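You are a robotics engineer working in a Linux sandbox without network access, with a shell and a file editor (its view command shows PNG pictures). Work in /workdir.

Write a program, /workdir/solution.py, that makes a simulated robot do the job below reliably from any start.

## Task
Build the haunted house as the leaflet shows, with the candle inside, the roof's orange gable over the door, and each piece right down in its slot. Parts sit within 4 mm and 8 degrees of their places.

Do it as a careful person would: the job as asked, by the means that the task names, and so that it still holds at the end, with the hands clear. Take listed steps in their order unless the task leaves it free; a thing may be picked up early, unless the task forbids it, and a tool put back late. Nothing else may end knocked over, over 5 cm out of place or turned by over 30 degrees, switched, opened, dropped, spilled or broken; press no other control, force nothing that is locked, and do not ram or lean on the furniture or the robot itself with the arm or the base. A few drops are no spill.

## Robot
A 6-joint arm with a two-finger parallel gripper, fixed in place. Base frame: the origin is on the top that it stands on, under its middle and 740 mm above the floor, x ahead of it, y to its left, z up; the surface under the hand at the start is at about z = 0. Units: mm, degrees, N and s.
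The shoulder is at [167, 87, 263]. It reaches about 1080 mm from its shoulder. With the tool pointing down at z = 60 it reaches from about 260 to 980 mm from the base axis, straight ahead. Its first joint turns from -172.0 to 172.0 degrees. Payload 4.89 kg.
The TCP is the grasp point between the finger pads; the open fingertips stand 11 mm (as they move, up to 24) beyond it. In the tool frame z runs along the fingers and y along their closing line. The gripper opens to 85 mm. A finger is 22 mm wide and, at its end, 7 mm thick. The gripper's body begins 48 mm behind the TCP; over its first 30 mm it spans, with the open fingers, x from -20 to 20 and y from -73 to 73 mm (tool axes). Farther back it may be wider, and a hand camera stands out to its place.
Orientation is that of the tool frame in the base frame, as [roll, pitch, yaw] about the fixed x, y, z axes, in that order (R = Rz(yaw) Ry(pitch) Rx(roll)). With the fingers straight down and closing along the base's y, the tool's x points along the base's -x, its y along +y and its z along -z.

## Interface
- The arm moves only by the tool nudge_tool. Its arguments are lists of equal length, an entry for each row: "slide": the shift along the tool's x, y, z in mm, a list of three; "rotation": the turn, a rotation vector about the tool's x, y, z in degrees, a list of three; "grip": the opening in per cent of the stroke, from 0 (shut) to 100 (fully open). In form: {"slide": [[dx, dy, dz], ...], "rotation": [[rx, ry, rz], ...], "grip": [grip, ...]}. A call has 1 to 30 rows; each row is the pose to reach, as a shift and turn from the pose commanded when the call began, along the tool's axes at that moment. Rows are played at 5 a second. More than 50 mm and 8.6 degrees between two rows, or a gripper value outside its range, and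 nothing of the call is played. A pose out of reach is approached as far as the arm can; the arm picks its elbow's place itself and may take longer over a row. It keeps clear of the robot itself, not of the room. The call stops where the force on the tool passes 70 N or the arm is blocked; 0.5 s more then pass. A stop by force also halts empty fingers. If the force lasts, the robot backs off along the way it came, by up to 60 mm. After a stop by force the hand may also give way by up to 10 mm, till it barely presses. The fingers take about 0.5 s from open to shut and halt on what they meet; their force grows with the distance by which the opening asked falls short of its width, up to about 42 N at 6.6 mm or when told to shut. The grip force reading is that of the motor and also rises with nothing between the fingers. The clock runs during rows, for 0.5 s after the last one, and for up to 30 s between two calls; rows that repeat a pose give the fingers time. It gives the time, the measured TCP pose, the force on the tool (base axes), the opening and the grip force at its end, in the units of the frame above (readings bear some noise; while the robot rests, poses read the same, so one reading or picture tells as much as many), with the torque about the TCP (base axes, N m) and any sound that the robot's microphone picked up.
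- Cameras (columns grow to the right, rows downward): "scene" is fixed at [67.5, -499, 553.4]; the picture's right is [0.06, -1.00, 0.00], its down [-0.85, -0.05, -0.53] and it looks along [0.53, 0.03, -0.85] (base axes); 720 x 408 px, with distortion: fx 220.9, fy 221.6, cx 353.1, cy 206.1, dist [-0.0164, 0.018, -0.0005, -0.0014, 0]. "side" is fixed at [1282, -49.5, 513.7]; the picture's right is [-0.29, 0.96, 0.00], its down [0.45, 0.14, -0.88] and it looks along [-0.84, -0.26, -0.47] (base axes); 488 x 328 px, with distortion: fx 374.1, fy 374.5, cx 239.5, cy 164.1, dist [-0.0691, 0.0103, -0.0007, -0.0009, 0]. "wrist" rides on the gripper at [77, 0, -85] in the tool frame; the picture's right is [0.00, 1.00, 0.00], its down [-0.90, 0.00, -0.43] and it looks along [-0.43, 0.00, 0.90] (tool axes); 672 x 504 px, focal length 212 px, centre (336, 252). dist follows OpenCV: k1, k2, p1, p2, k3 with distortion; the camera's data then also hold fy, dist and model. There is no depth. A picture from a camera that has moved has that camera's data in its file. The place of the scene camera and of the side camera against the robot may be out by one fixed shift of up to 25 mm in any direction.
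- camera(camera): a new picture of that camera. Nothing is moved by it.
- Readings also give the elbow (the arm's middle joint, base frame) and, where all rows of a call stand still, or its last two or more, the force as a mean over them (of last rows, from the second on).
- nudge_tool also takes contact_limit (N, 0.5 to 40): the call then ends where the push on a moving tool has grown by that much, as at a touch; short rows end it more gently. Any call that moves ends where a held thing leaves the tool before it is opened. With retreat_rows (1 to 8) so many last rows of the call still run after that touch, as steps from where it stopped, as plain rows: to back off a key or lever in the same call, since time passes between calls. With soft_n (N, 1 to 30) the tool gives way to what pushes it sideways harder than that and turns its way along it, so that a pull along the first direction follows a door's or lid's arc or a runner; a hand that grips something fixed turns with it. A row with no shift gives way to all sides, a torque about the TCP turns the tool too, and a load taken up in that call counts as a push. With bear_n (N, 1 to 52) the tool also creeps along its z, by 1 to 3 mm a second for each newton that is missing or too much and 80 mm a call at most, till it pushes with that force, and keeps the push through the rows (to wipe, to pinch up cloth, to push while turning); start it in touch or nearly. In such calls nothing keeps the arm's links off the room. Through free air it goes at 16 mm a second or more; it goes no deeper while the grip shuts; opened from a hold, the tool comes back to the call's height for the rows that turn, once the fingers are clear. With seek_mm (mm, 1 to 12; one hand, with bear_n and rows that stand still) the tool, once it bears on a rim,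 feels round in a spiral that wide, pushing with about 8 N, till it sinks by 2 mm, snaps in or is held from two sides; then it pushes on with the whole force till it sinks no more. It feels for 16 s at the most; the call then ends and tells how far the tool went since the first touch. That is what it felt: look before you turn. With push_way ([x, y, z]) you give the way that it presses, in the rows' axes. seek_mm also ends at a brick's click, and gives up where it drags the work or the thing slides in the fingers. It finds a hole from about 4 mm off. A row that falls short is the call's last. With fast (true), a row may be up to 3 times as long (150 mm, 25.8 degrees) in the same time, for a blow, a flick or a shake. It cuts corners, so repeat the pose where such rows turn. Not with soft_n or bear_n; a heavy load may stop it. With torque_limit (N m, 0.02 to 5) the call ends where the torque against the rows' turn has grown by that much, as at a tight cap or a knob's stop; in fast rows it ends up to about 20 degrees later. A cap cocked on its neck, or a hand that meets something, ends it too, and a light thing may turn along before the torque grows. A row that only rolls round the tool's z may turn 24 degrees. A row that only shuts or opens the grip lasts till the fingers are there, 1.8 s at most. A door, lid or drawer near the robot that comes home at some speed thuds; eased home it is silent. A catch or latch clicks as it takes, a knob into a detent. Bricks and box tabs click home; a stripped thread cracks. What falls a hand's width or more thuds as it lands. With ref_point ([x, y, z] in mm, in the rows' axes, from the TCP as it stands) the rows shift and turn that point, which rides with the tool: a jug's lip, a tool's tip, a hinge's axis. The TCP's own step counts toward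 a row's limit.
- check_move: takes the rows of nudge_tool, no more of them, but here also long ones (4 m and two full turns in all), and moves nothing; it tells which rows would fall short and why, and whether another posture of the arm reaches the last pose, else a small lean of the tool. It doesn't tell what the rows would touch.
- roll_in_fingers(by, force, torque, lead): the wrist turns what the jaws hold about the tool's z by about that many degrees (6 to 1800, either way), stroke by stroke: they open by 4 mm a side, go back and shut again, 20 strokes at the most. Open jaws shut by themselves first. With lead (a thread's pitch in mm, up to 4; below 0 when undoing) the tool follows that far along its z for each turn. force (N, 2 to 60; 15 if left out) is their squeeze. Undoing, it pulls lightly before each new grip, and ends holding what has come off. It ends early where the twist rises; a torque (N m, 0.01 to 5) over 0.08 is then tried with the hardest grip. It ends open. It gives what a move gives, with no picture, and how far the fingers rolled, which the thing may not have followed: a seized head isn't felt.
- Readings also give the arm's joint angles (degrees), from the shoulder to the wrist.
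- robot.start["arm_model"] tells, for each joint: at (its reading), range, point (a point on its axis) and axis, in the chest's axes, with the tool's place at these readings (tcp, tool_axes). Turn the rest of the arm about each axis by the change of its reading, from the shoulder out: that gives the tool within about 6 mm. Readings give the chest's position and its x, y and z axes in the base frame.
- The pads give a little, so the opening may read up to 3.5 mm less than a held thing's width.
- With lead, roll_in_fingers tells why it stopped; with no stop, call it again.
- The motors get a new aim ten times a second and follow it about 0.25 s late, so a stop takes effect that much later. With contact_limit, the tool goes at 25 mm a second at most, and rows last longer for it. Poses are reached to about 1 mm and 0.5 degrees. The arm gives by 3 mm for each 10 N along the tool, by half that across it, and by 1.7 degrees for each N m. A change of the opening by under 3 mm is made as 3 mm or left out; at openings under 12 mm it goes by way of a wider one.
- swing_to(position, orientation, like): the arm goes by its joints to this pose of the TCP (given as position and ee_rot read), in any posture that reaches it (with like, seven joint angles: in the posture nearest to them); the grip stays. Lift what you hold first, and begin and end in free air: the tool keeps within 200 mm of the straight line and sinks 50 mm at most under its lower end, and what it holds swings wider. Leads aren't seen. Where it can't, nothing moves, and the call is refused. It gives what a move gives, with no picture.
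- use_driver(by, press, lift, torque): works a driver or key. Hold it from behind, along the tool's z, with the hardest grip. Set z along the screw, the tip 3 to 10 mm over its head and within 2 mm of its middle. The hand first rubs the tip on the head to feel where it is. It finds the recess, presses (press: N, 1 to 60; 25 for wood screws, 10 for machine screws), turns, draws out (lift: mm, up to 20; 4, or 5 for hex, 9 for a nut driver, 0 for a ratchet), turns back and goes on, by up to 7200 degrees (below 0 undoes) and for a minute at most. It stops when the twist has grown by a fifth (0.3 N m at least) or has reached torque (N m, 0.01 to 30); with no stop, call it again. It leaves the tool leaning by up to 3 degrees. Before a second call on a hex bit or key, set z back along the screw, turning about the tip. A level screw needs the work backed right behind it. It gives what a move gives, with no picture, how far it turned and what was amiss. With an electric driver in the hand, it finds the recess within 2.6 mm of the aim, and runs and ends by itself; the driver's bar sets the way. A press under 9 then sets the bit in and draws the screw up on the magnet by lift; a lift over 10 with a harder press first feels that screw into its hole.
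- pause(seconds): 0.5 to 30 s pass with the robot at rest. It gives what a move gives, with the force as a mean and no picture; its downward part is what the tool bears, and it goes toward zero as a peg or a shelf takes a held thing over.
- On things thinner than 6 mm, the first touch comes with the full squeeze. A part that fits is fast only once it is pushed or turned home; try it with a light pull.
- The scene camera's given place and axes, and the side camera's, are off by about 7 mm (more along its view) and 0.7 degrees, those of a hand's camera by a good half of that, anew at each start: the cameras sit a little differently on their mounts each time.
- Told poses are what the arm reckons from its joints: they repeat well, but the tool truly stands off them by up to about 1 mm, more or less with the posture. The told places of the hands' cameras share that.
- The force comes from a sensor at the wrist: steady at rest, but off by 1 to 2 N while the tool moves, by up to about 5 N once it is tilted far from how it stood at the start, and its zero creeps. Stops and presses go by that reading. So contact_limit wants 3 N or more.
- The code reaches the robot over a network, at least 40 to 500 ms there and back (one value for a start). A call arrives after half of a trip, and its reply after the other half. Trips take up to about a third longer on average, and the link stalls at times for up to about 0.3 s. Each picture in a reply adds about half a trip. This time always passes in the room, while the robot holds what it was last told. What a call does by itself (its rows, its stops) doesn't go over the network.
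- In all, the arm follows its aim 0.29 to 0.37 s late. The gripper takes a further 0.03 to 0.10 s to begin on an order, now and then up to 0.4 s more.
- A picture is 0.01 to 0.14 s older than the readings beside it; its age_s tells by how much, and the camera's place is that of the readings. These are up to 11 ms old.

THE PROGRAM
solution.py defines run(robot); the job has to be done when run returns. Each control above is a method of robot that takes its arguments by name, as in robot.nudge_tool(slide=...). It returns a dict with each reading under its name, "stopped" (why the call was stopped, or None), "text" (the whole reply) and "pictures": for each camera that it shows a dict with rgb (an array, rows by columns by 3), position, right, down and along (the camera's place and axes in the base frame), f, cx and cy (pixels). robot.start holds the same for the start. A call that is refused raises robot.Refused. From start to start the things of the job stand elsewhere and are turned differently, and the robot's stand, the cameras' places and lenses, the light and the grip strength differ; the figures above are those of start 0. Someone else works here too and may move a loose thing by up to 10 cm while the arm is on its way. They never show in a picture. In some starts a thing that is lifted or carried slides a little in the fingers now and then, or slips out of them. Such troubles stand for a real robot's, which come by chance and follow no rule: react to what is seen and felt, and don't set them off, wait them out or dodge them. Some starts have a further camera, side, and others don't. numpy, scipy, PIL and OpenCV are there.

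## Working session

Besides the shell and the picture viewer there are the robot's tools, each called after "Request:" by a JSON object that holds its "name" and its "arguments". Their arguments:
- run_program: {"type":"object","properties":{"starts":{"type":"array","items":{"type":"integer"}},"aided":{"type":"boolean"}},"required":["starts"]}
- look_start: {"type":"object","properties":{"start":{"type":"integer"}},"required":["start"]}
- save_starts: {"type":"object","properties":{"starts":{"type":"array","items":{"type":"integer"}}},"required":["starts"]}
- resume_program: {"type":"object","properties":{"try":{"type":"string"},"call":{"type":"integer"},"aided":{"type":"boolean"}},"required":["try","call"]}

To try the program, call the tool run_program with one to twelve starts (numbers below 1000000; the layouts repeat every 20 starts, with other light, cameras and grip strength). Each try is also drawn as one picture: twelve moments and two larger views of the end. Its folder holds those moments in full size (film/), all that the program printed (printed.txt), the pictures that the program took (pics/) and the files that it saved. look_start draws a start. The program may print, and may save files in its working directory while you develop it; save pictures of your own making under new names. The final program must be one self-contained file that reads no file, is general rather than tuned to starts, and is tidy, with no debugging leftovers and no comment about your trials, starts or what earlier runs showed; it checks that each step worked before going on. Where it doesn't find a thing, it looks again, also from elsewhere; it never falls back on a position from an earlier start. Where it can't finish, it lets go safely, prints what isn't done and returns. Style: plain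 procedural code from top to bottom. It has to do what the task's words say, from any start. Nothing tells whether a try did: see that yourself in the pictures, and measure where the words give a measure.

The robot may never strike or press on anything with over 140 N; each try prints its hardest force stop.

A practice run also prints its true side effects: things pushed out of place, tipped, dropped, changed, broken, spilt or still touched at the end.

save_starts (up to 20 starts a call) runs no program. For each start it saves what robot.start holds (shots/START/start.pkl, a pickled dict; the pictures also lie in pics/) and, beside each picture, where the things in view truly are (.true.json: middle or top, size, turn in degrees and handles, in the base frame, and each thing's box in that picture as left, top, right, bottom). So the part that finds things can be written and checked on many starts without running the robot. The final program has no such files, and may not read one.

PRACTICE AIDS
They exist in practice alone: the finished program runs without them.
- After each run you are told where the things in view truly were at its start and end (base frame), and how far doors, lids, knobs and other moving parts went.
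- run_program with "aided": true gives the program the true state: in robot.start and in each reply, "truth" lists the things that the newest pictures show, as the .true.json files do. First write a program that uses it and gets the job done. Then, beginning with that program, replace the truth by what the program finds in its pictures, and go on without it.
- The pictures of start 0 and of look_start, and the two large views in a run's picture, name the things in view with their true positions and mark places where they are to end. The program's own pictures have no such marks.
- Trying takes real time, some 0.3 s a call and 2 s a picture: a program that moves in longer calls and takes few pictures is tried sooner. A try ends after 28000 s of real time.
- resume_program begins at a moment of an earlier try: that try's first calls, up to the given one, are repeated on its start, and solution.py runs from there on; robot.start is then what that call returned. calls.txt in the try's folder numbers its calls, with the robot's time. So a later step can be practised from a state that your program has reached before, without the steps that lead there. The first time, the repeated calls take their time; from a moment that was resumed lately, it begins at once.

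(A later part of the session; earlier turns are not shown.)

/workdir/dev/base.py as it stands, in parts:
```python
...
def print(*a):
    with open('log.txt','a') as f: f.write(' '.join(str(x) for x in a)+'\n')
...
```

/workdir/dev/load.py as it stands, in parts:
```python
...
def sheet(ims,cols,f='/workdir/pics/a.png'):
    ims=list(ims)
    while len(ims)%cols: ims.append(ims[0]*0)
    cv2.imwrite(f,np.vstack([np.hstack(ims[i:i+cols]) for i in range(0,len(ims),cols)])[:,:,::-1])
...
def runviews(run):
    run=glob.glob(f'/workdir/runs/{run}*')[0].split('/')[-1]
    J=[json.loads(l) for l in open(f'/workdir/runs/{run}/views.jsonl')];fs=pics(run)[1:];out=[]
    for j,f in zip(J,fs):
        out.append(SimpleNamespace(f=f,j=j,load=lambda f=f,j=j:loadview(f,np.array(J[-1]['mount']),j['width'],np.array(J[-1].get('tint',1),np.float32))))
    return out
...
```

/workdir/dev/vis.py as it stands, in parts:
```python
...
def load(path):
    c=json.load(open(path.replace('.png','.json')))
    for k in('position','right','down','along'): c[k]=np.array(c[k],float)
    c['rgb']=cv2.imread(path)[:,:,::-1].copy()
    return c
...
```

Request:
{"name": "run_program", "arguments": {"starts": [198,205,210,213,216,219], "aided": true}}

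```text
start 198: the program ran to its end; ended at 1364 s after 872 calls; force stops 0; side effects: none; picture: runs/033_start198/film.png
truly, at the start (base frame, mm): house plinth middle [490.0, -254.0, 15.0], turned 180.0 degrees; door wall middle [705.0, -389.0, 80.0], turned 180.0 degrees; window wall middle [850.0, -389.0, 80.0], turned -180.0 degrees; side wall middle [705.0, -304.0, 45.0], turned 180.0 degrees; side wall middle [850.0, -304.0, 45.0], turned 180.0 degrees; flameless candle middle [610.0, -101.0, 30.0], turned 111.0 degrees; house roof middle [255.0, -359.0, 52.0], turned 180.0 degrees; chimney middle [952.0, -226.0, 23.0], turned -83.0 degrees; wooden bat middle [285.0, -214.0, 33.0], turned 180.0 degrees; tree trunk middle [115.0, -384.0, 55.0], turned 180.0 degrees; tree crown middle [115.0, -294.0, 68.0], turned -180.0 degrees; picket fence middle [680.0, -224.0, 33.0], turned 180.0 degrees; picket fence middle [775.0, -224.0, 33.0], turned 180.0 degrees; gravestone middle [865.0, -224.0, 33.0], turned 180.0 degrees; wooden ghost middle [190.0, -214.0, 40.0], turned 180.0 degrees; house board middle [490.0, -274.0, 9.0], turned 180.0 degrees
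truly, at the end (base frame, mm): house plinth middle [490.0, -254.0, 15.0], turned 180.0 degrees; door wall middle [531.0, -241.0, 86.0], turned 180.0 degrees; window wall middle [530.0, -318.0, 86.0], turned 180.0 degrees; side wall middle [488.0, -279.0, 63.0], turned 90.0 degrees; side wall middle [574.0, -280.0, 63.0], turned -90.0 degrees; flameless candle middle [531.0, -279.0, 38.0], turned 80.0 degrees; house roof middle [530.0, -280.0, 130.0], turned 180.0 degrees; chimney middle [530.0, -316.0, 189.0], turned 179.0 degrees; wooden bat middle [138.0, -262.0, 9.0], turned 2.0 degrees; tree trunk middle [411.0, -289.0, 61.0], turned 179.0 degrees; tree crown middle [411.0, -289.0, 86.0], turned 90.0 degrees; picket fence middle [483.0, -187.0, 39.0], turned -180.0 degrees; picket fence middle [579.0, -187.0, 39.0], turned 180.0 degrees; gravestone middle [391.0, -188.0, 39.0], turned 180.0 degrees; wooden ghost middle [430.0, -220.0, 46.0], turned -180.0 degrees; house board middle [490.0, -274.0, 9.0], turned -180.0 degrees
Setback: the candle is no longer where it was.
Setback: the left wall slipped out of the fingers (practice).
Setback: the roof slipped out of the fingers (practice).
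Setback: the bat slipped out of the fingers (practice).
Setback: no grip reaches the bat.
Setback: the chimney was laid down (practice).
Setback: the trunk slipped out of the fingers (practice).
Setback: the crown slipped out of the fingers (practice).
The house is built.

start 205: the program ran to its end; ended at 1814 s after 1083 calls; force stops 7, the hardest at 75 N; side effects: none; picture: runs/033_start205/film.png
truly, at the start (base frame, mm): house plinth middle [490.0, -304.0, 15.0], turned 180.0 degrees; door wall middle [705.0, -439.0, 80.0], turned 180.0 degrees; window wall middle [850.0, -439.0, 80.0], turned -180.0 degrees; side wall middle [705.0, -354.0, 45.0], turned 180.0 degrees; side wall middle [850.0, -354.0, 45.0], turned 180.0 degrees; flameless candle middle [614.0, -155.0, 30.0], turned 155.0 degrees; house roof middle [255.0, -409.0, 52.0], turned 180.0 degrees; chimney middle [931.0, -192.0, 23.0], turned -61.0 degrees; wooden bat middle [285.0, -264.0, 33.0], turned 180.0 degrees; tree trunk middle [115.0, -434.0, 55.0], turned 180.0 degrees; tree crown middle [115.0, -344.0, 68.0], turned -180.0 degrees; picket fence middle [680.0, -274.0, 33.0], turned 180.0 degrees; picket fence middle [775.0, -274.0, 33.0], turned 180.0 degrees; gravestone middle [865.0, -274.0, 33.0], turned 180.0 degrees; wooden ghost middle [190.0, -264.0, 40.0], turned 180.0 degrees; haunted house leaflet middle [490.0, -594.0, 133.0], turned -180.0 degrees
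truly, at the end (base frame, mm): house plinth middle [539.0, -323.0, 15.0], turned -172.0 degrees; door wall middle [513.0, -73.0, 89.0], turned 57.0 degrees; window wall middle [510.0, -71.0, 13.0], turned 57.0 degrees; side wall middle [553.0, -48.0, 52.0], turned 59.0 degrees; side wall middle [504.0, -118.0, 52.0], turned -123.0 degrees; flameless candle middle [582.0, -341.0, 38.0], turned -152.0 degrees; house roof middle [781.0, -335.0, 43.0], turned -2.0 degrees; chimney middle [931.0, -192.0, 23.0], turned -61.0 degrees; wooden bat middle [286.0, -264.0, 33.0], turned -180.0 degrees; tree trunk middle [466.0, -369.0, 61.0], turned -172.0 degrees; tree crown middle [868.0, -403.0, 20.0], turned -32.0 degrees; picket fence middle [682.0, -225.0, 17.0], turned -175.0 degrees; picket fence middle [776.0, -274.0, 33.0], turned 179.0 degrees; gravestone middle [866.0, -274.0, 33.0], turned 180.0 degrees; wooden ghost middle [191.0, -264.0, 40.0], turned 180.0 degrees; house board middle [492.0, -324.0, 9.0], turned 180.0 degrees
Setback: the left wall slipped out of the fingers (practice).
Setback: the roof slipped out of the fingers (practice).
Setback: the arm was stopped on its way.
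Setback: the arm was stopped on its way.
Setback: the arm was stopped on its way.
Setback: the arm was stopped on its way.
Setback: the arm was stopped on its way.
Setback: the arm was stopped on its way.
Setback: the arm was stopped on its way.
Setback: the arm was stopped on its way.
Setback: the arm was stopped on its way.
Setback: the arm was stopped on its way.
Setback: the arm was stopped on its way.
Setback: the arm was stopped on its way.
Setback: the trunk slipped out of the fingers (practice).
Setback: the trunk would not go down into its place.
Setback: the crown slipped out of the fingers (practice).
Setback: the plinth is not where it was.
Setback: the arm was stopped on its way.
Setback: the arm was stopped on its way.
Setback: the arm was stopped on its way.
Setback: the arm was stopped on its way.
Setback: the arm was stopped on its way.
Setback: the arm was stopped on its way.
Setback: the arm was stopped on its way.
Setback: the arm was stopped on its way.
Setback: the arm was stopped on its way.
Setback: the arm was stopped on its way.
Setback: the arm was stopped on its way.
Setback: the arm was stopped on its way.
Setback: the arm was stopped on its way.
Setback: the arm was stopped on its way.
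Setback: the arm was stopped on its way.
Stopping, because the arm was stopped on its way.
Not done: crown, gravestone, ghost, right fence, left fence.

start 210: the program ran to its end; ended at 1934 s after 1025 calls; force stops 0; side effects: none; picture: runs/033_start210/film.png
truly, at the start (base frame, mm): house plinth middle [490.0, -254.0, 15.0], turned -180.0 degrees; door wall middle [705.0, -389.0, 80.0], turned 180.0 degrees; window wall middle [850.0, -389.0, 80.0], turned -180.0 degrees; side wall middle [705.0, -304.0, 45.0], turned 180.0 degrees; side wall middle [850.0, -304.0, 45.0], turned 180.0 degrees; flameless candle middle [708.0, -122.0, 32.0], turned 153.0 degrees; house roof middle [255.0, -359.0, 52.0], turned 180.0 degrees; chimney middle [789.0, -70.0, 23.0], turned -4.0 degrees; wooden bat middle [285.0, -214.0, 33.0], turned 180.0 degrees; tree trunk middle [115.0, -384.0, 55.0], turned 180.0 degrees; tree crown middle [115.0, -294.0, 68.0], turned -180.0 degrees; picket fence middle [680.0, -224.0, 33.0], turned 180.0 degrees; picket fence middle [775.0, -224.0, 33.0], turned 180.0 degrees; gravestone middle [865.0, -224.0, 33.0], turned 180.0 degrees; wooden ghost middle [190.0, -214.0, 40.0], turned 180.0 degrees; house board middle [490.0, -274.0, 9.0], turned 180.0 degrees
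truly, at the end (base frame, mm): house plinth middle [490.0, -254.0, 15.0], turned -180.0 degrees; door wall middle [529.0, -241.0, 86.0], turned 180.0 degrees; window wall middle [530.0, -317.0, 86.0], turned -180.0 degrees; side wall middle [487.0, -279.0, 63.0], turned 90.0 degrees; side wall middle [572.0, -279.0, 63.0], turned 90.0 degrees; flameless candle middle [530.0, -278.0, 38.0], turned 151.0 degrees; house roof middle [530.0, -279.0, 130.0], turned -180.0 degrees; chimney middle [530.0, -315.0, 189.0], turned 0.0 degrees; wooden bat middle [529.0, -239.0, 191.0], turned -180.0 degrees; tree trunk middle [411.0, -289.0, 61.0], turned -180.0 degrees; tree crown middle [411.0, -289.0, 86.0], turned 90.0 degrees; picket fence middle [482.0, -186.0, 39.0], turned 0.0 degrees; picket fence middle [578.0, -186.0, 39.0], turned -180.0 degrees; gravestone middle [389.0, -188.0, 39.0], turned 180.0 degrees; wooden ghost middle [429.0, -220.0, 46.0], turned -180.0 degrees; house board middle [490.0, -274.0, 9.0], turned -180.0 degrees
Setback: the left wall slipped out of the fingers (practice).
Setback: the roof slipped out of the fingers (practice).
Setback: the bat slipped out of the fingers (practice).
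Setback: the chimney was laid down (practice).
Setback: the trunk slipped out of the fingers (practice).
Setback: the crown slipped out of the fingers (practice).
The house is built.

start 213: the program ran to its end; ended at 1814 s after 1048 calls; force stops 0; side effects: none; picture: runs/033_start213/film.png
truly, at the start (base frame, mm): house plinth middle [490.0, -254.0, 15.0], turned -180.0 degrees; door wall middle [705.0, -389.0, 80.0], turned 180.0 degrees; window wall middle [850.0, -389.0, 80.0], turned -180.0 degrees; side wall middle [705.0, -304.0, 45.0], turned 180.0 degrees; side wall middle [850.0, -304.0, 45.0], turned 180.0 degrees; flameless candle middle [714.0, -59.0, 26.0], turned -101.0 degrees; house roof middle [255.0, -359.0, 52.0], turned 180.0 degrees; chimney middle [902.0, -134.0, 29.0], turned 169.0 degrees; wooden bat middle [285.0, -214.0, 33.0], turned 180.0 degrees; tree trunk middle [115.0, -384.0, 55.0], turned 180.0 degrees; tree crown middle [115.0, -294.0, 68.0], turned -180.0 degrees; picket fence middle [680.0, -224.0, 33.0], turned 180.0 degrees; picket fence middle [775.0, -224.0, 33.0], turned 180.0 degrees; gravestone middle [865.0, -224.0, 33.0], turned 180.0 degrees; wooden ghost middle [190.0, -214.0, 40.0], turned 180.0 degrees
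truly, at the end (base frame, mm): house plinth middle [489.0, -253.0, 15.0], turned -180.0 degrees; door wall middle [529.0, -241.0, 86.0], turned 180.0 degrees; window wall middle [529.0, -316.0, 86.0], turned -180.0 degrees; side wall middle [486.0, -278.0, 63.0], turned 90.0 degrees; side wall middle [572.0, -278.0, 63.0], turned -90.0 degrees; flameless candle middle [528.0, -278.0, 38.0], turned -171.0 degrees; house roof middle [529.0, -279.0, 130.0], turned -180.0 degrees; chimney middle [529.0, -315.0, 189.0], turned -180.0 degrees; wooden bat middle [529.0, -239.0, 191.0], turned -180.0 degrees; tree trunk middle [410.0, -288.0, 61.0], turned -180.0 degrees; tree crown middle [41.0, -289.0, 35.0], turned 175.0 degrees; picket fence middle [481.0, -185.0, 39.0], turned 0.0 degrees; picket fence middle [577.0, -185.0, 39.0], turned -180.0 degrees; gravestone middle [388.0, -187.0, 39.0], turned -180.0 degrees; wooden ghost middle [429.0, -219.0, 46.0], turned 0.0 degrees; house board middle [490.0, -274.0, 9.0], turned 180.0 degrees
Setback: the left wall slipped out of the fingers (practice).
Setback: the roof slipped out of the fingers (practice).
Setback: the bat slipped out of the fingers (practice).
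Setback: the chimney was laid down (practice).
Setback: the trunk slipped out of the fingers (practice).
Setback: the crown slipped out of the fingers (practice).
Setback: the crown was not found.
The house is built.

start 216: the program ran to its end; ended at 2400 s after 1410 calls; force stops 0; side effects: none; picture: runs/033_start216/film.png
truly, at the start (base frame, mm): house plinth middle [490.0, -254.0, 15.0], turned 180.0 degrees; door wall middle [705.0, -389.0, 80.0], turned 180.0 degrees; window wall middle [850.0, -389.0, 80.0], turned -180.0 degrees; side wall middle [705.0, -304.0, 45.0], turned 180.0 degrees; side wall middle [850.0, -304.0, 45.0], turned 180.0 degrees; flameless candle middle [570.0, -99.0, 29.0], turned 0.0 degrees; house roof middle [255.0, -359.0, 52.0], turned 180.0 degrees; chimney middle [912.0, -222.0, 29.0], turned 105.0 degrees; wooden bat middle [285.0, -214.0, 33.0], turned 180.0 degrees; tree trunk middle [115.0, -384.0, 55.0], turned 180.0 degrees; tree crown middle [115.0, -294.0, 68.0], turned -180.0 degrees; picket fence middle [680.0, -224.0, 33.0], turned 180.0 degrees; picket fence middle [775.0, -224.0, 33.0], turned 180.0 degrees; gravestone middle [865.0, -224.0, 33.0], turned 180.0 degrees; wooden ghost middle [190.0, -214.0, 40.0], turned 180.0 degrees; haunted house leaflet middle [473.0, -548.0, 133.0], turned 180.0 degrees
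truly, at the end (base frame, mm): house plinth middle [489.0, -255.0, 15.0], turned -180.0 degrees; door wall middle [529.0, -242.0, 86.0], turned 180.0 degrees; window wall middle [529.0, -318.0, 86.0], turned 180.0 degrees; side wall middle [486.0, -280.0, 63.0], turned 90.0 degrees; side wall middle [572.0, -280.0, 63.0], turned -90.0 degrees; flameless candle middle [529.0, -280.0, 38.0], turned 1.0 degrees; house roof middle [529.0, -281.0, 130.0], turned -180.0 degrees; chimney middle [529.0, -317.0, 189.0], turned 0.0 degrees; wooden bat middle [529.0, -241.0, 191.0], turned -180.0 degrees; tree trunk middle [410.0, -290.0, 61.0], turned 0.0 degrees; tree crown middle [410.0, -290.0, 86.0], turned -90.0 degrees; picket fence middle [481.0, -187.0, 39.0], turned 0.0 degrees; picket fence middle [577.0, -187.0, 39.0], turned 179.0 degrees; gravestone middle [389.0, -189.0, 39.0], turned 180.0 degrees; wooden ghost middle [429.0, -221.0, 46.0], turned -180.0 degrees; house board middle [490.0, -274.0, 9.0], turned -180.0 degrees
Setback: the left wall slipped out of the fingers (practice).
Setback: the roof slipped out of the fingers (practice).
Setback: the bat slipped out of the fingers (practice).
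Setback: the bat slipped out of the fingers.
Setback: the fingers did not get the bat.
Setback: the chimney was laid down (practice).
Setback: the trunk slipped out of the fingers (practice).
Setback: the trunk would not go down into its place.
Setback: the trunk slipped out of the fingers.
Setback: the trunk slipped out of the fingers.
Setback: the crown slipped out of the fingers (practice).
The house is built.

start 219: the program ran to its end; ended at 1306 s after 842 calls; force stops 0; side effects: none; picture: runs/033_start219/film.png
truly, at the start (base frame, mm): house plinth middle [490.0, -254.0, 15.0], turned 180.0 degrees; door wall middle [705.0, -389.0, 80.0], turned 180.0 degrees; window wall middle [850.0, -389.0, 80.0], turned 180.0 degrees; side wall middle [705.0, -304.0, 45.0], turned 180.0 degrees; side wall middle [850.0, -304.0, 45.0], turned 180.0 degrees; flameless candle middle [689.0, -99.0, 29.0], turned 71.0 degrees; house roof middle [255.0, -359.0, 52.0], turned 180.0 degrees; chimney middle [849.0, -178.0, 29.0], turned 127.0 degrees; wooden bat middle [285.0, -214.0, 33.0], turned 180.0 degrees; tree trunk middle [115.0, -384.0, 55.0], turned 180.0 degrees; tree crown middle [115.0, -294.0, 68.0], turned -180.0 degrees; picket fence middle [680.0, -224.0, 33.0], turned 180.0 degrees; picket fence middle [775.0, -224.0, 33.0], turned 180.0 degrees; gravestone middle [865.0, -224.0, 33.0], turned 180.0 degrees; wooden ghost middle [190.0, -214.0, 40.0], turned 180.0 degrees; house board middle [490.0, -274.0, 9.0], turned 180.0 degrees
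truly, at the end (base frame, mm): house plinth middle [490.0, -254.0, 15.0], turned -180.0 degrees; door wall middle [530.0, -242.0, 86.0], turned -180.0 degrees; window wall middle [530.0, -317.0, 86.0], turned -180.0 degrees; side wall middle [487.0, -280.0, 63.0], turned 90.0 degrees; side wall middle [573.0, -279.0, 63.0], turned 90.0 degrees; flameless candle middle [530.0, -279.0, 38.0], turned 60.0 degrees; house roof middle [530.0, -281.0, 130.0], turned -180.0 degrees; chimney middle [531.0, -316.0, 189.0], turned -180.0 degrees; wooden bat middle [530.0, -240.0, 191.0], turned -180.0 degrees; tree trunk middle [412.0, -290.0, 61.0], turned 0.0 degrees; tree crown middle [412.0, -290.0, 86.0], turned -90.0 degrees; picket fence middle [482.0, -186.0, 39.0], turned 0.0 degrees; picket fence middle [578.0, -186.0, 39.0], turned -180.0 degrees; gravestone middle [390.0, -188.0, 39.0], turned -180.0 degrees; wooden ghost middle [430.0, -220.0, 46.0], turned -180.0 degrees; house board middle [490.0, -274.0, 9.0], turned -180.0 degrees
Setback: the left wall slipped out of the fingers (practice).
Setback: the roof slipped out of the fingers (practice).
Setback: the bat slipped out of the fingers (practice).
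Setback: the chimney was laid down (practice).
Setback: the trunk slipped out of the fingers (practice).
Setback: the crown slipped out of the fingers (practice).
The house is built.
```

```bash
cd /workdir; grep -n "" runs/033_start205/log.txt | grep -v "short:\|inspect.*True" | sed -n '/ROOF/,$p' | cut -c1-230 | head -90
```

```text
85:ROOF
86:  confirm roof fit 0.72 paint 0.79 loose (-0.3 0.4 0.1 | -0.0 -0.4 -0.0) err [-0.1 -0.1  0.1] yaw 0.0 tilt 0/0
87:   gable -1.0 119.90282 61.39992 32.068836
88:  plan roof tested 4 2 [(41, 7, 0, 'seat', 'w18', 'lean 0 0', 'room 8.0 8.0')]
89:  hover roof 0.78 (0.3 -0.8 -0.0 | -0.0 0.0 -0.0)
90:  shut F=[0.7, -0.4, 0.2] w=18.1 g=42 off (0.1 0.8 -0.0 | -0.2 0.2 0.1)
91:  gripped ok d=[0.1 0.1 0.1] tilt 0/0 w=18.1 fit 0.66
92:   SOUND ['heard: thud']
93:SETBACK the roof slipped out of the fingers (practice)
94:DROPPED roof from K [-40.  24. 230.]
95:   update plinth 0.79 (0.2 0.4 -0.0 | 0.0 0.0 0.1) err [-0.7 -0.4  0. ] yaw -0.1 tilt 0/0
96:  inspect door wall 0.28 share 0.92 False err [-0.6 -0.5 -0. ] yaw -0.1 tilt 0/0
97:  inspect window wall 0.14 share 1.31 False err [-0.8 -0.5 -0. ] yaw -0.1 tilt 0/1
98:  inspect right wall 0.23 share 1.14 False err [ 0.3 -0.4 -0. ] yaw -0.1 tilt 0/1
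99:  inspect left wall 0.29 share 1.11 False err [-0.7 -0.6 -0. ] yaw -0.1 tilt 0/0
100:DOOR WALL
101:   update plinth 0.75 (-0.1 -0.1 0.0 | 0.0 0.0 -0.0) err [-0.5 -0.3  0. ] yaw -0.1 tilt 0/0
102:  confirm door wall fit 0.51 paint 0.22 plinth (0.1 0.2 -0.3 | -0.1 -0.1 -0.0) err [-0.4 -0.7 -0.3] yaw -0.1 tilt 0/0
103:WINDOW WALL
104:   update plinth 0.79 (-0.2 -0.0 0.0 | 0.0 0.0 0.0) err [-0.3 -0.3  0. ] yaw -0.1 tilt 0/0
105:  confirm window wall fit 0.32 paint 0.47 loose (-2.1 -8.8 33.8 | 3.1 -49.3 169.5) err [ 0.7 41.8 24.1] yaw 177.1 tilt 32/1
106:  search window wall 65 [ 530. -367.    0.] [0.22, 0.26, 0.22, 0.22]
107:  search window wall 68 [ 490. -424.    0.] [0.36, 0.27, 0.26, 0.26]
108:  confirm window wall fit 0.29 paint 0.35 loose (-5.4 9.2 1.9 | 4.1 0.8 -13.5) err [ 7.6 41.8 -2.3] yaw 1.5 tilt 94/1
109:  search window wall 73 [ 490. -194.    0.] [0.34, 0.24, 0.24, 0.21]
110:   MISS (-0.2 1.6 -7.2 | 0.6 0.1 0.2) time: 664.8 position: [545.8, -435.8, 174.3] ee_rot: [-179.4, 3.9, -0.3] wrist_force: [1.0, -0.2, 16.5] ft_torque: [0.53, 0.24, -0.07] gripper_width: 84.0 grip_force: 0.2 joint angles: [-5
111:SETBACK the arm was stopped on its way
112:   MISS (4.0 -0.8 8.3 | 0.1 -0.6 -0.4) time: 670.7 position: [488.6, -248.5, 285.1] ee_rot: [-179.8, 7.6, 90.3] wrist_force: [0.8, -0.8, 0.4] mean force: [0.62, -0.53, 0.25] ft_torque: [0.1, 0.1, -0.03] gripper_width: 85.1 gri
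113:SETBACK the arm was stopped on its way
114:   update plinth 0.77 (0.3 0.0 0.0 | 0.0 0.0 -0.0) err [-0.6 -0.3  0. ] yaw -0.1 tilt 0/0
115:  inspect door wall 0.31 share 0.92 False err [-0.6 -0.4 -0. ] yaw -0.1 tilt 0/0
116:DOOR WALL
117:   update plinth 0.73 (-0.1 -0.0 0.0 | 0.0 0.0 -0.0) err [-0.5 -0.3  0. ] yaw -0.2 tilt 0/0
118:  confirm door wall fit 0.49 paint 0.20 plinth (-0.3 0.1 -1.4 | -0.1 0.2 0.1) err [-0.4 -0.6 -1.4] yaw -0.1 tilt 0/0
119:WINDOW WALL
120:   MISS (-0.2 -1.1 -9.8 | -1.2 -0.4 0.0) time: 713.7 position: [534.3, -436.1, 176.9] ee_rot: [178.8, 4.4, 179.9] wrist_force: [0.7, 0.2, 23.7] ft_torque: [0.94, 0.23, 0.09] gripper_width: 85.5 grip_force: 0.1 joint angles: [-
121:SETBACK the arm was stopped on its way
122:   MISS (5.6 1.3 12.4 | 0.3 -1.5 0.2) time: 719.5 position: [490.6, -247.5, 280.8] ee_rot: [-179.7, 8.5, 89.6] wrist_force: [0.9, -0.4, 0.6] mean force: [0.62, -0.1, 0.48] ft_torque: [0.04, 0.09, -0.04] gripper_width: 85.1 gri
123:SETBACK the arm was stopped on its way
124:   update plinth 0.78 (0.1 0.0 0.0 | 0.0 0.0 0.0) err [-0.7 -0.3  0. ] yaw -0.2 tilt 0/0
125:  inspect door wall 0.28 share 0.92 False err [-0.6 -1.4 -0. ] yaw -0.2 tilt 0/1
126:DOOR WALL
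127:   update plinth 0.73 (-0.1 0.1 0.0 | 0.0 0.0 0.0) err [-0.6 -0.4  0. ] yaw -0.1 tilt 0/0
128:  confirm door wall fit 0.47 paint 0.20 plinth (0.1 0.3 -1.3 | 0.1 -0.1 -0.3) err [-0.4 -1.6 -1.3] yaw -0.4 tilt 0/1
129:WINDOW WALL
130:   MISS (-0.4 -1.2 -8.2 | -1.2 0.1 -0.1) time: 762.2 position: [534.6, -436.2, 175.3] ee_rot: [178.8, 3.9, 180.0] wrist_force: [0.1, -1.8, 19.1] ft_torque: [0.78, 0.21, 0.09] gripper_width: 84.7 grip_force: 0.1 joint angles: [
131:SETBACK the arm was stopped on its way
132:   MISS (5.4 0.0 11.5 | 0.0 -1.1 0.1) time: 768.0 position: [489.2, -247.7, 281.7] ee_rot: [-180.0, 8.1, 89.8] wrist_force: [0.5, -0.2, 0.4] mean force: [0.41, -0.09, 0.64] ft_torque: [0.01, 0.06, -0.02] gripper_width: 85.1 gr
133:SETBACK the arm was stopped on its way
134:   update plinth 0.76 (0.2 -0.0 0.0 | 0.0 0.0 -0.0) err [-0.7 -0.4  0. ] yaw -0.1 tilt 0/0
135:  inspect door wall 0.28 share 0.92 False err [-0.7 -1.4 -0. ] yaw -0.1 tilt 0/1
136:DOOR WALL
137:   update plinth 0.73 (-0.0 -0.1 0.0 | 0.0 0.0 -0.0) err [-0.7 -0.3  0. ] yaw -0.2 tilt 0/0
138:  confirm door wall fit 0.49 paint 0.19 plinth (0.2 -0.1 -0.7 | 0.7 0.1 -0.1) err [-0.9 -0.5 -0.7] yaw -0.2 tilt 1/1
139:WINDOW WALL
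140:   MISS (-0.9 -1.0 -8.7 | -1.2 0.0 -0.4) time: 810.9 position: [535.1, -436.0, 175.8] ee_rot: [178.8, 4.0, -179.7] wrist_force: [-0.3, -0.6, 21.5] ft_torque: [0.88, 0.2, 0.08] gripper_width: 85.1 grip_force: 0.0 joint angles: 
141:SETBACK the arm was stopped on its way
142:   MISS (5.0 0.4 12.1 | 0.1 -1.1 0.4) time: 816.7 position: [489.5, -248.0, 281.2] ee_rot: [180.0, 8.1, 89.4] wrist_force: [0.3, -0.7, 0.5] mean force: [0.15, -0.32, 0.6] ft_torque: [0.1, 0.03, -0.02] gripper_width: 85.1 grip_
143:SETBACK the arm was stopped on its way
144:   update plinth 0.79 (-0.1 -0.0 0.0 | 0.0 0.0 0.0) err [-0.6 -0.2  0. ] yaw -0.1 tilt 0/0
145:  inspect door wall 0.29 share 0.92 False err [-0.6 -0.3 -0. ] yaw -0.1 tilt 0/0
146:DOOR WALL
147:   update plinth 0.7 (0.0 0.1 0.0 | 0.0 0.0 -0.0) err [-0.6 -0.3  0. ] yaw -0.1 tilt 0/0
148:  confirm door wall fit 0.47 paint 0.21 plinth (0.3 0.3 -1.1 | 0.1 -0.0 0.1) err [-0.9 -0.7 -1.1] yaw -0.1 tilt 0/0
149:WINDOW WALL
150:   MISS (-1.4 -0.8 -9.8 | -1.2 -0.1 -0.4) time: 857.7 position: [535.5, -435.8, 176.9] ee_rot: [178.8, 4.1, -179.7] wrist_force: [-1.1, -0.2, 23.1] ft_torque: [0.94, 0.1, 0.13] gripper_width: 85.1 grip_force: 0.1 joint angles:
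151:SETBACK the arm was stopped on its way
152:   MISS (5.5 0.5 13.4 | 0.3 -1.3 0.1) time: 863.5 position: [489.6, -247.8, 279.8] ee_rot: [-179.7, 8.3, 89.8] wrist_force: [0.3, -0.5, 0.7] mean force: [0.17, -0.37, 0.65] ft_torque: [0.06, 0.03, -0.01] gripper_width: 85.1 gr
153:SETBACK the arm was stopped on its way
154:   update plinth 0.77 (-0.0 -0.1 0.0 | 0.0 0.0 -0.0) err [-0.6 -0.2  0. ] yaw -0.2 tilt 0/0
155:  inspect door wall 0.28 share 0.92 False err [-0.6 -1.3 -0. ] yaw -0.2 tilt 0/1
156:DOOR WALL
157:   update plinth 0.73 (0.0 0.0 0.0 | 0.0 0.0 0.0) err [-0.6 -0.2  0. ] yaw -0.1 tilt 0/0
158:  confirm door wall fit 0.47 paint 0.21 plinth (0.0 1.0 -2.0 | 0.4 0.1 0.5) err [-0.7 -1.9 -2. ] yaw 0.4 tilt 0/1
159:WINDOW WALL
160:   MISS (-1.0 -1.1 -8.9 | -1.0 -0.1 -0.3) time: 906.2 position: [535.2, -436.1, 176.0] ee_rot: [179.0, 4.1, -179.8] wrist_force: [-1.4, -0.6, 21.6] ft_torque: [0.9, 0.15, 0.15] gripper_width: 85.1 grip_force: 0.0 joint angles:
161:SETBACK the arm was stopped on its way
162:SKIP window wall
163:   MISS (4.6 0.1 11.4 | -0.2 -1.1 -0.0) time: 912.1 position: [489.2, -248.3, 281.9] ee_rot: [179.8, 8.1, 89.9] wrist_force: [0.0, -0.3, 0.6] mean force: [-0.05, -0.03, 0.64] ft_torque: [0.01, 0.0, -0.02] gripper_width: 85.1 g
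164:SETBACK the arm was stopped on its way
165:   update plinth 0.77 (-0.0 -0.1 0.0 | 0.0 0.0 -0.0) err [-0.6 -0.1  0. ] yaw -0.2 tilt 0/0
166:  inspect door wall 0.27 share 0.92 False err [-0.6 -1.3 -0. ] yaw -0.2 tilt 0/1
167:DOOR WALL
168:   update plinth 0.72 (-0.1 0.2 0.0 | 0.0 0.0 0.0) err [-0.5 -0.3  0. ] yaw -0.2 tilt 0/0
169:  confirm door wall fit 0.47 paint 0.21 plinth (-0.0 -0.2 -1.4 | -0.0 -0.1 0.2) err [-0.3 -1.2 -1.4] yaw 0.1 tilt 0/1
170:TRUNK
171:  confirm trunk fit 0.61 paint 0.81 board (0.1 0.1 -0.4 | 0.0 -0.1 -0.1) err [-0.4  0.  -0.1] yaw -0.1 tilt 0/0
172:  plan trunk tested 4 2 [(20, 0, 0, 'seat', 'w5', 'lean 0 0', 'room 8.0 8.0')]
173:  shut F=[-0.3, -0.6, 1.2] w=4.8 g=40 off (-0.2 0.3 0.0 | 0.1 -0.1 0.0)
174:  gripped ok d=[-0.4 -0.3  0.3] tilt 0/0 w=4.8 fit 0.66
```

View /workdir/runs/033_start205/film.png

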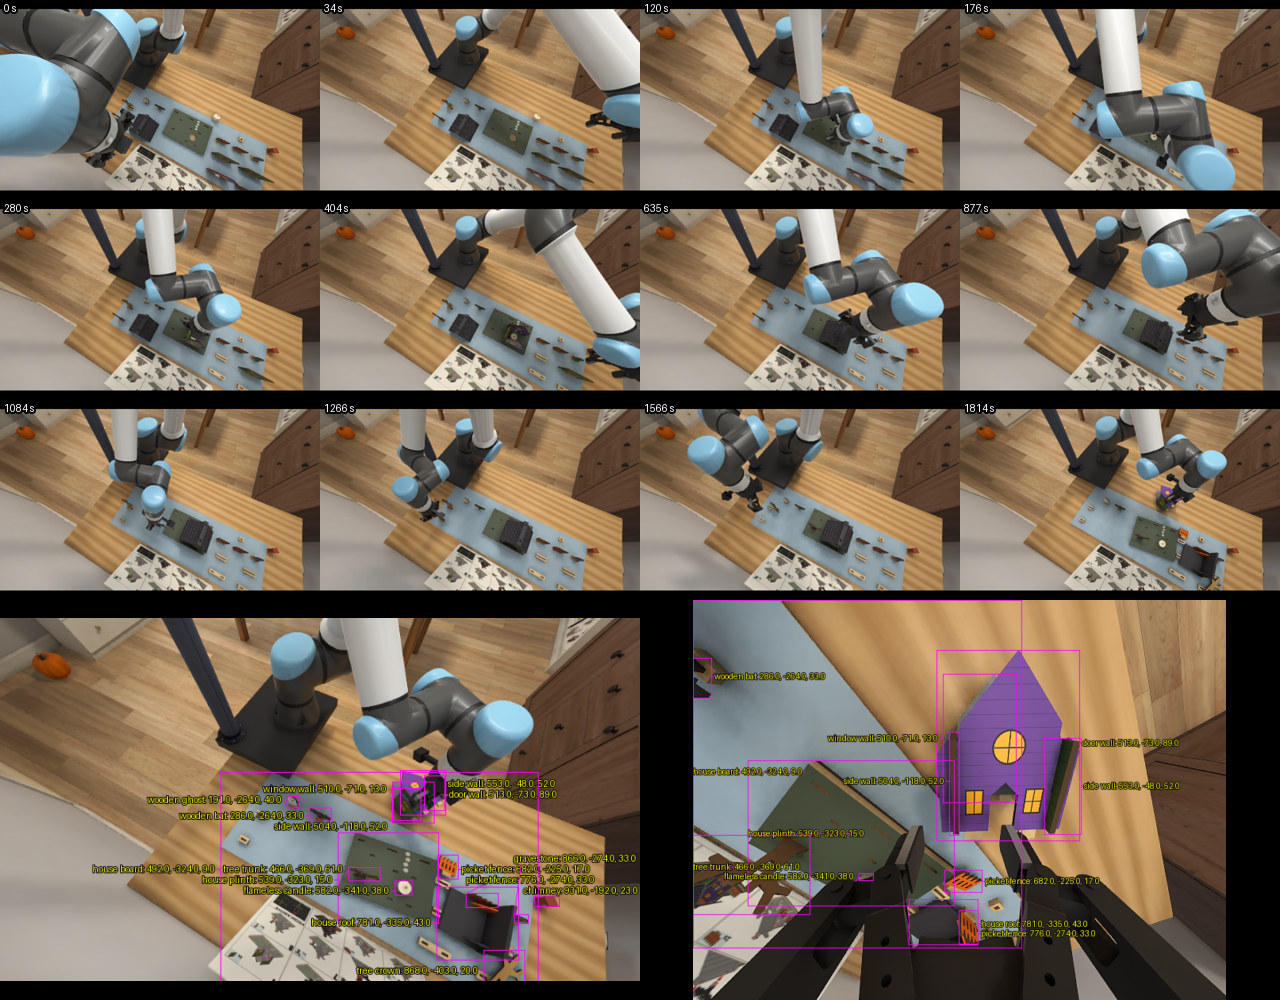

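```bash
cd /workdir; grep -v "short:\|inspect.*True" runs/033_start213/log.txt | sed -n '/DROPPED crown/,/SKIP/p' | cut -c1-200; grep -v "short:\|inspect.*True" runs/033_start198/log.txt | sed -n '/DROPPED bat/,/SKIP/p' | cut -c1-200; grep -h "MISS" runs/0[23]*/log.txt | grep -v "^$" | wc -l; grep -l MISS runs/0[23]*/log.txt; grep -h "stopped in\|fell short\|falls short" runs/033_start205/calls.txt | head -3; grep -h "SETBACK.*slipped out of the fingers$" -B1 runs/0[23]*/log.txt | grep -o "stopped in row [0-9]*" | sort | uniq -c
```

```text
DROPPED crown from K [375.  39. 162.]
   update plinth 0.81 (-0.1 -0.1 0.0 | 0.0 0.0 -0.0) err [0.4 1.  0. ] yaw 0.1 tilt 0/0
  inspect bat 0.35 share 1.27 False err [1.4 2.1 0.4] yaw 0.1 tilt 0/0
BAT
   update roof 0.58 (0.5 1.0 0.0 | 0.0 0.0 0.3) err [-0.   1.1  0.1] yaw 0.4 tilt 0/0
  confirm bat fit 0.46 paint 0.53 roof (0.6 -0.1 0.1 | -2.5 1.1 -0.3) err [0.5 1.5 0.5] yaw -0.2 tilt 3/0
CROWN
  search crown 146 [ 115. -293.    0.] [0.21, 0.2, 0.18, 0.17]
  search crown 149 [ 221. -314.    0.] [0.25, 0.2, 0.19, 0.17]
  search crown 152 [ 290. -114.    0.] [0.16, 0.14, 0.13, 0.13]
  search crown 155 [ 491. -373.    0.] [0.19, 0.18, 0.17, 0.16]
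  search crown 158 [ 490. -143.    0.] [0.18, 0.15, 0.13, 0.12]
  search crown 161 [590.  47.   0.] [0.19, 0.19, 0.14]
  search crown 164 [ 781. -312.    0.] [0.19, 0.16, 0.16, 0.14]
  search crown 167 [ 780. -112.    0.] [0.23, 0.21, 0.23, 0.22]
  search crown 168 [ 971. -292.    0.] [0.24, 0.22, 0.22, 0.22]
SETBACK the crown was not found
SKIP crown
DROPPED bat from K [ 42. -24. 231.]
   update plinth 0.89 (0.0 -0.2 0.0 | 0.0 0.0 -0.0) err [ 0.2 -0.3  0. ] yaw -0.0 tilt 0/0
BAT
  search bat 88 [ 449. -230.    0.] [0.62, 0.63, 0.62, 0.46]
  confirm bat fit 0.54 paint 0.66 loose (-1.7 1.6 -0.8 | -0.2 0.6 3.5) err [ 1.   0.4 -0.3] yaw -0.9 tilt 91/90
  sunk 1.6
SETBACK no grip reaches the bat
SKIP bat
39
runs/026_start67/log.txt
runs/033_start205/log.txt
      1 stopped in row 2
      4 stopped in row 4
      7 stopped in row 5
      4 stopped in row 6
      1 stopped in row 7
```

View /workdir/runs/033_start213/film.png

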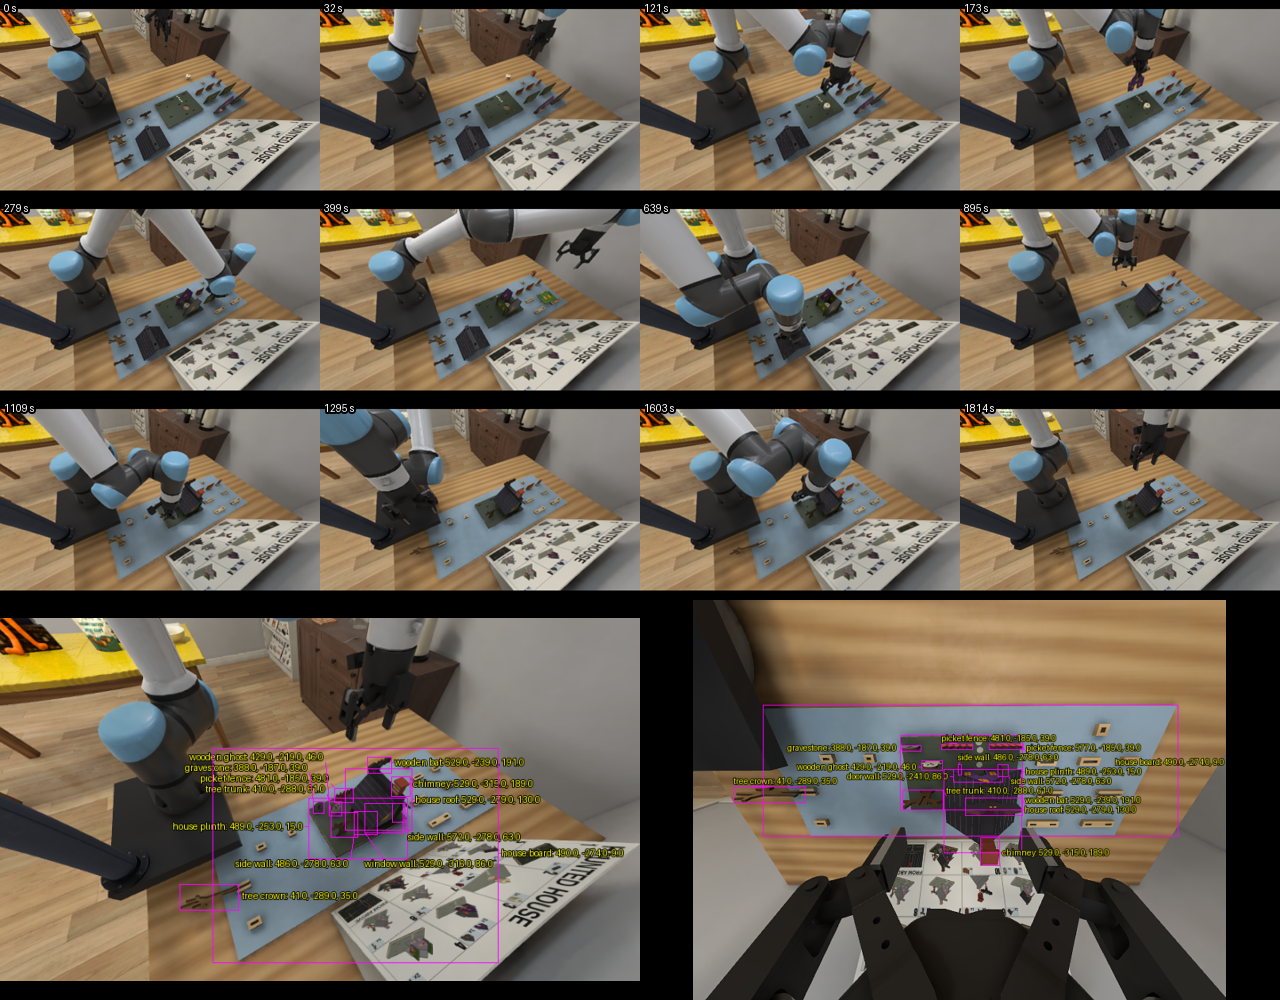

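```bash
cd /workdir; export OMP_NUM_THREADS=1 OPENBLAS_NUM_THREADS=1; cat > dev/t28.py <<'E'
exec(open('/workdir/dev/load.py').read())
V=runviews('033_start213');ims=[]
for v in V:
    if 144<=v.j['n']<=149: ims.append(cv2.resize(v.load().raw,(560,420)));print([t for t in v.j['truth'] if 'crown' in t['name']])
sheet(ims,3)
E
python dev/t28.py
```

```text
[{'name': 'tree crown', 'centre': [41.0, -289.0, 35.0], 'size': [78.0, 5.0, 124.0], 'yaw': 175.0, 'tilt': 80, 'foot_top_z': [-15.0, 84.0]}]
[{'name': 'tree crown', 'centre': [41.0, -289.0, 35.0], 'size': [78.0, 5.0, 124.0], 'yaw': 175.0, 'tilt': 80, 'foot_top_z': [-15.0, 84.0]}]
[{'name': 'tree crown', 'centre': [41.0, -289.0, 35.0], 'size': [78.0, 5.0, 124.0], 'yaw': 175.0, 'tilt': 80, 'foot_top_z': [-15.0, 84.0]}]
[{'name': 'tree crown', 'centre': [41.0, -289.0, 35.0], 'size': [78.0, 5.0, 124.0], 'yaw': 175.0, 'tilt': 80, 'foot_top_z': [-15.0, 84.0]}]
[{'name': 'tree crown', 'centre': [41.0, -289.0, 35.0], 'size': [78.0, 5.0, 124.0], 'yaw': 175.0, 'tilt': 80, 'foot_top_z': [-15.0, 84.0]}]
[{'name': 'tree crown', 'centre': [41.0, -289.0, 35.0], 'size': [78.0, 5.0, 124.0], 'yaw': 175.0, 'tilt': 80, 'foot_top_z': [-15.0, 84.0]}]
```

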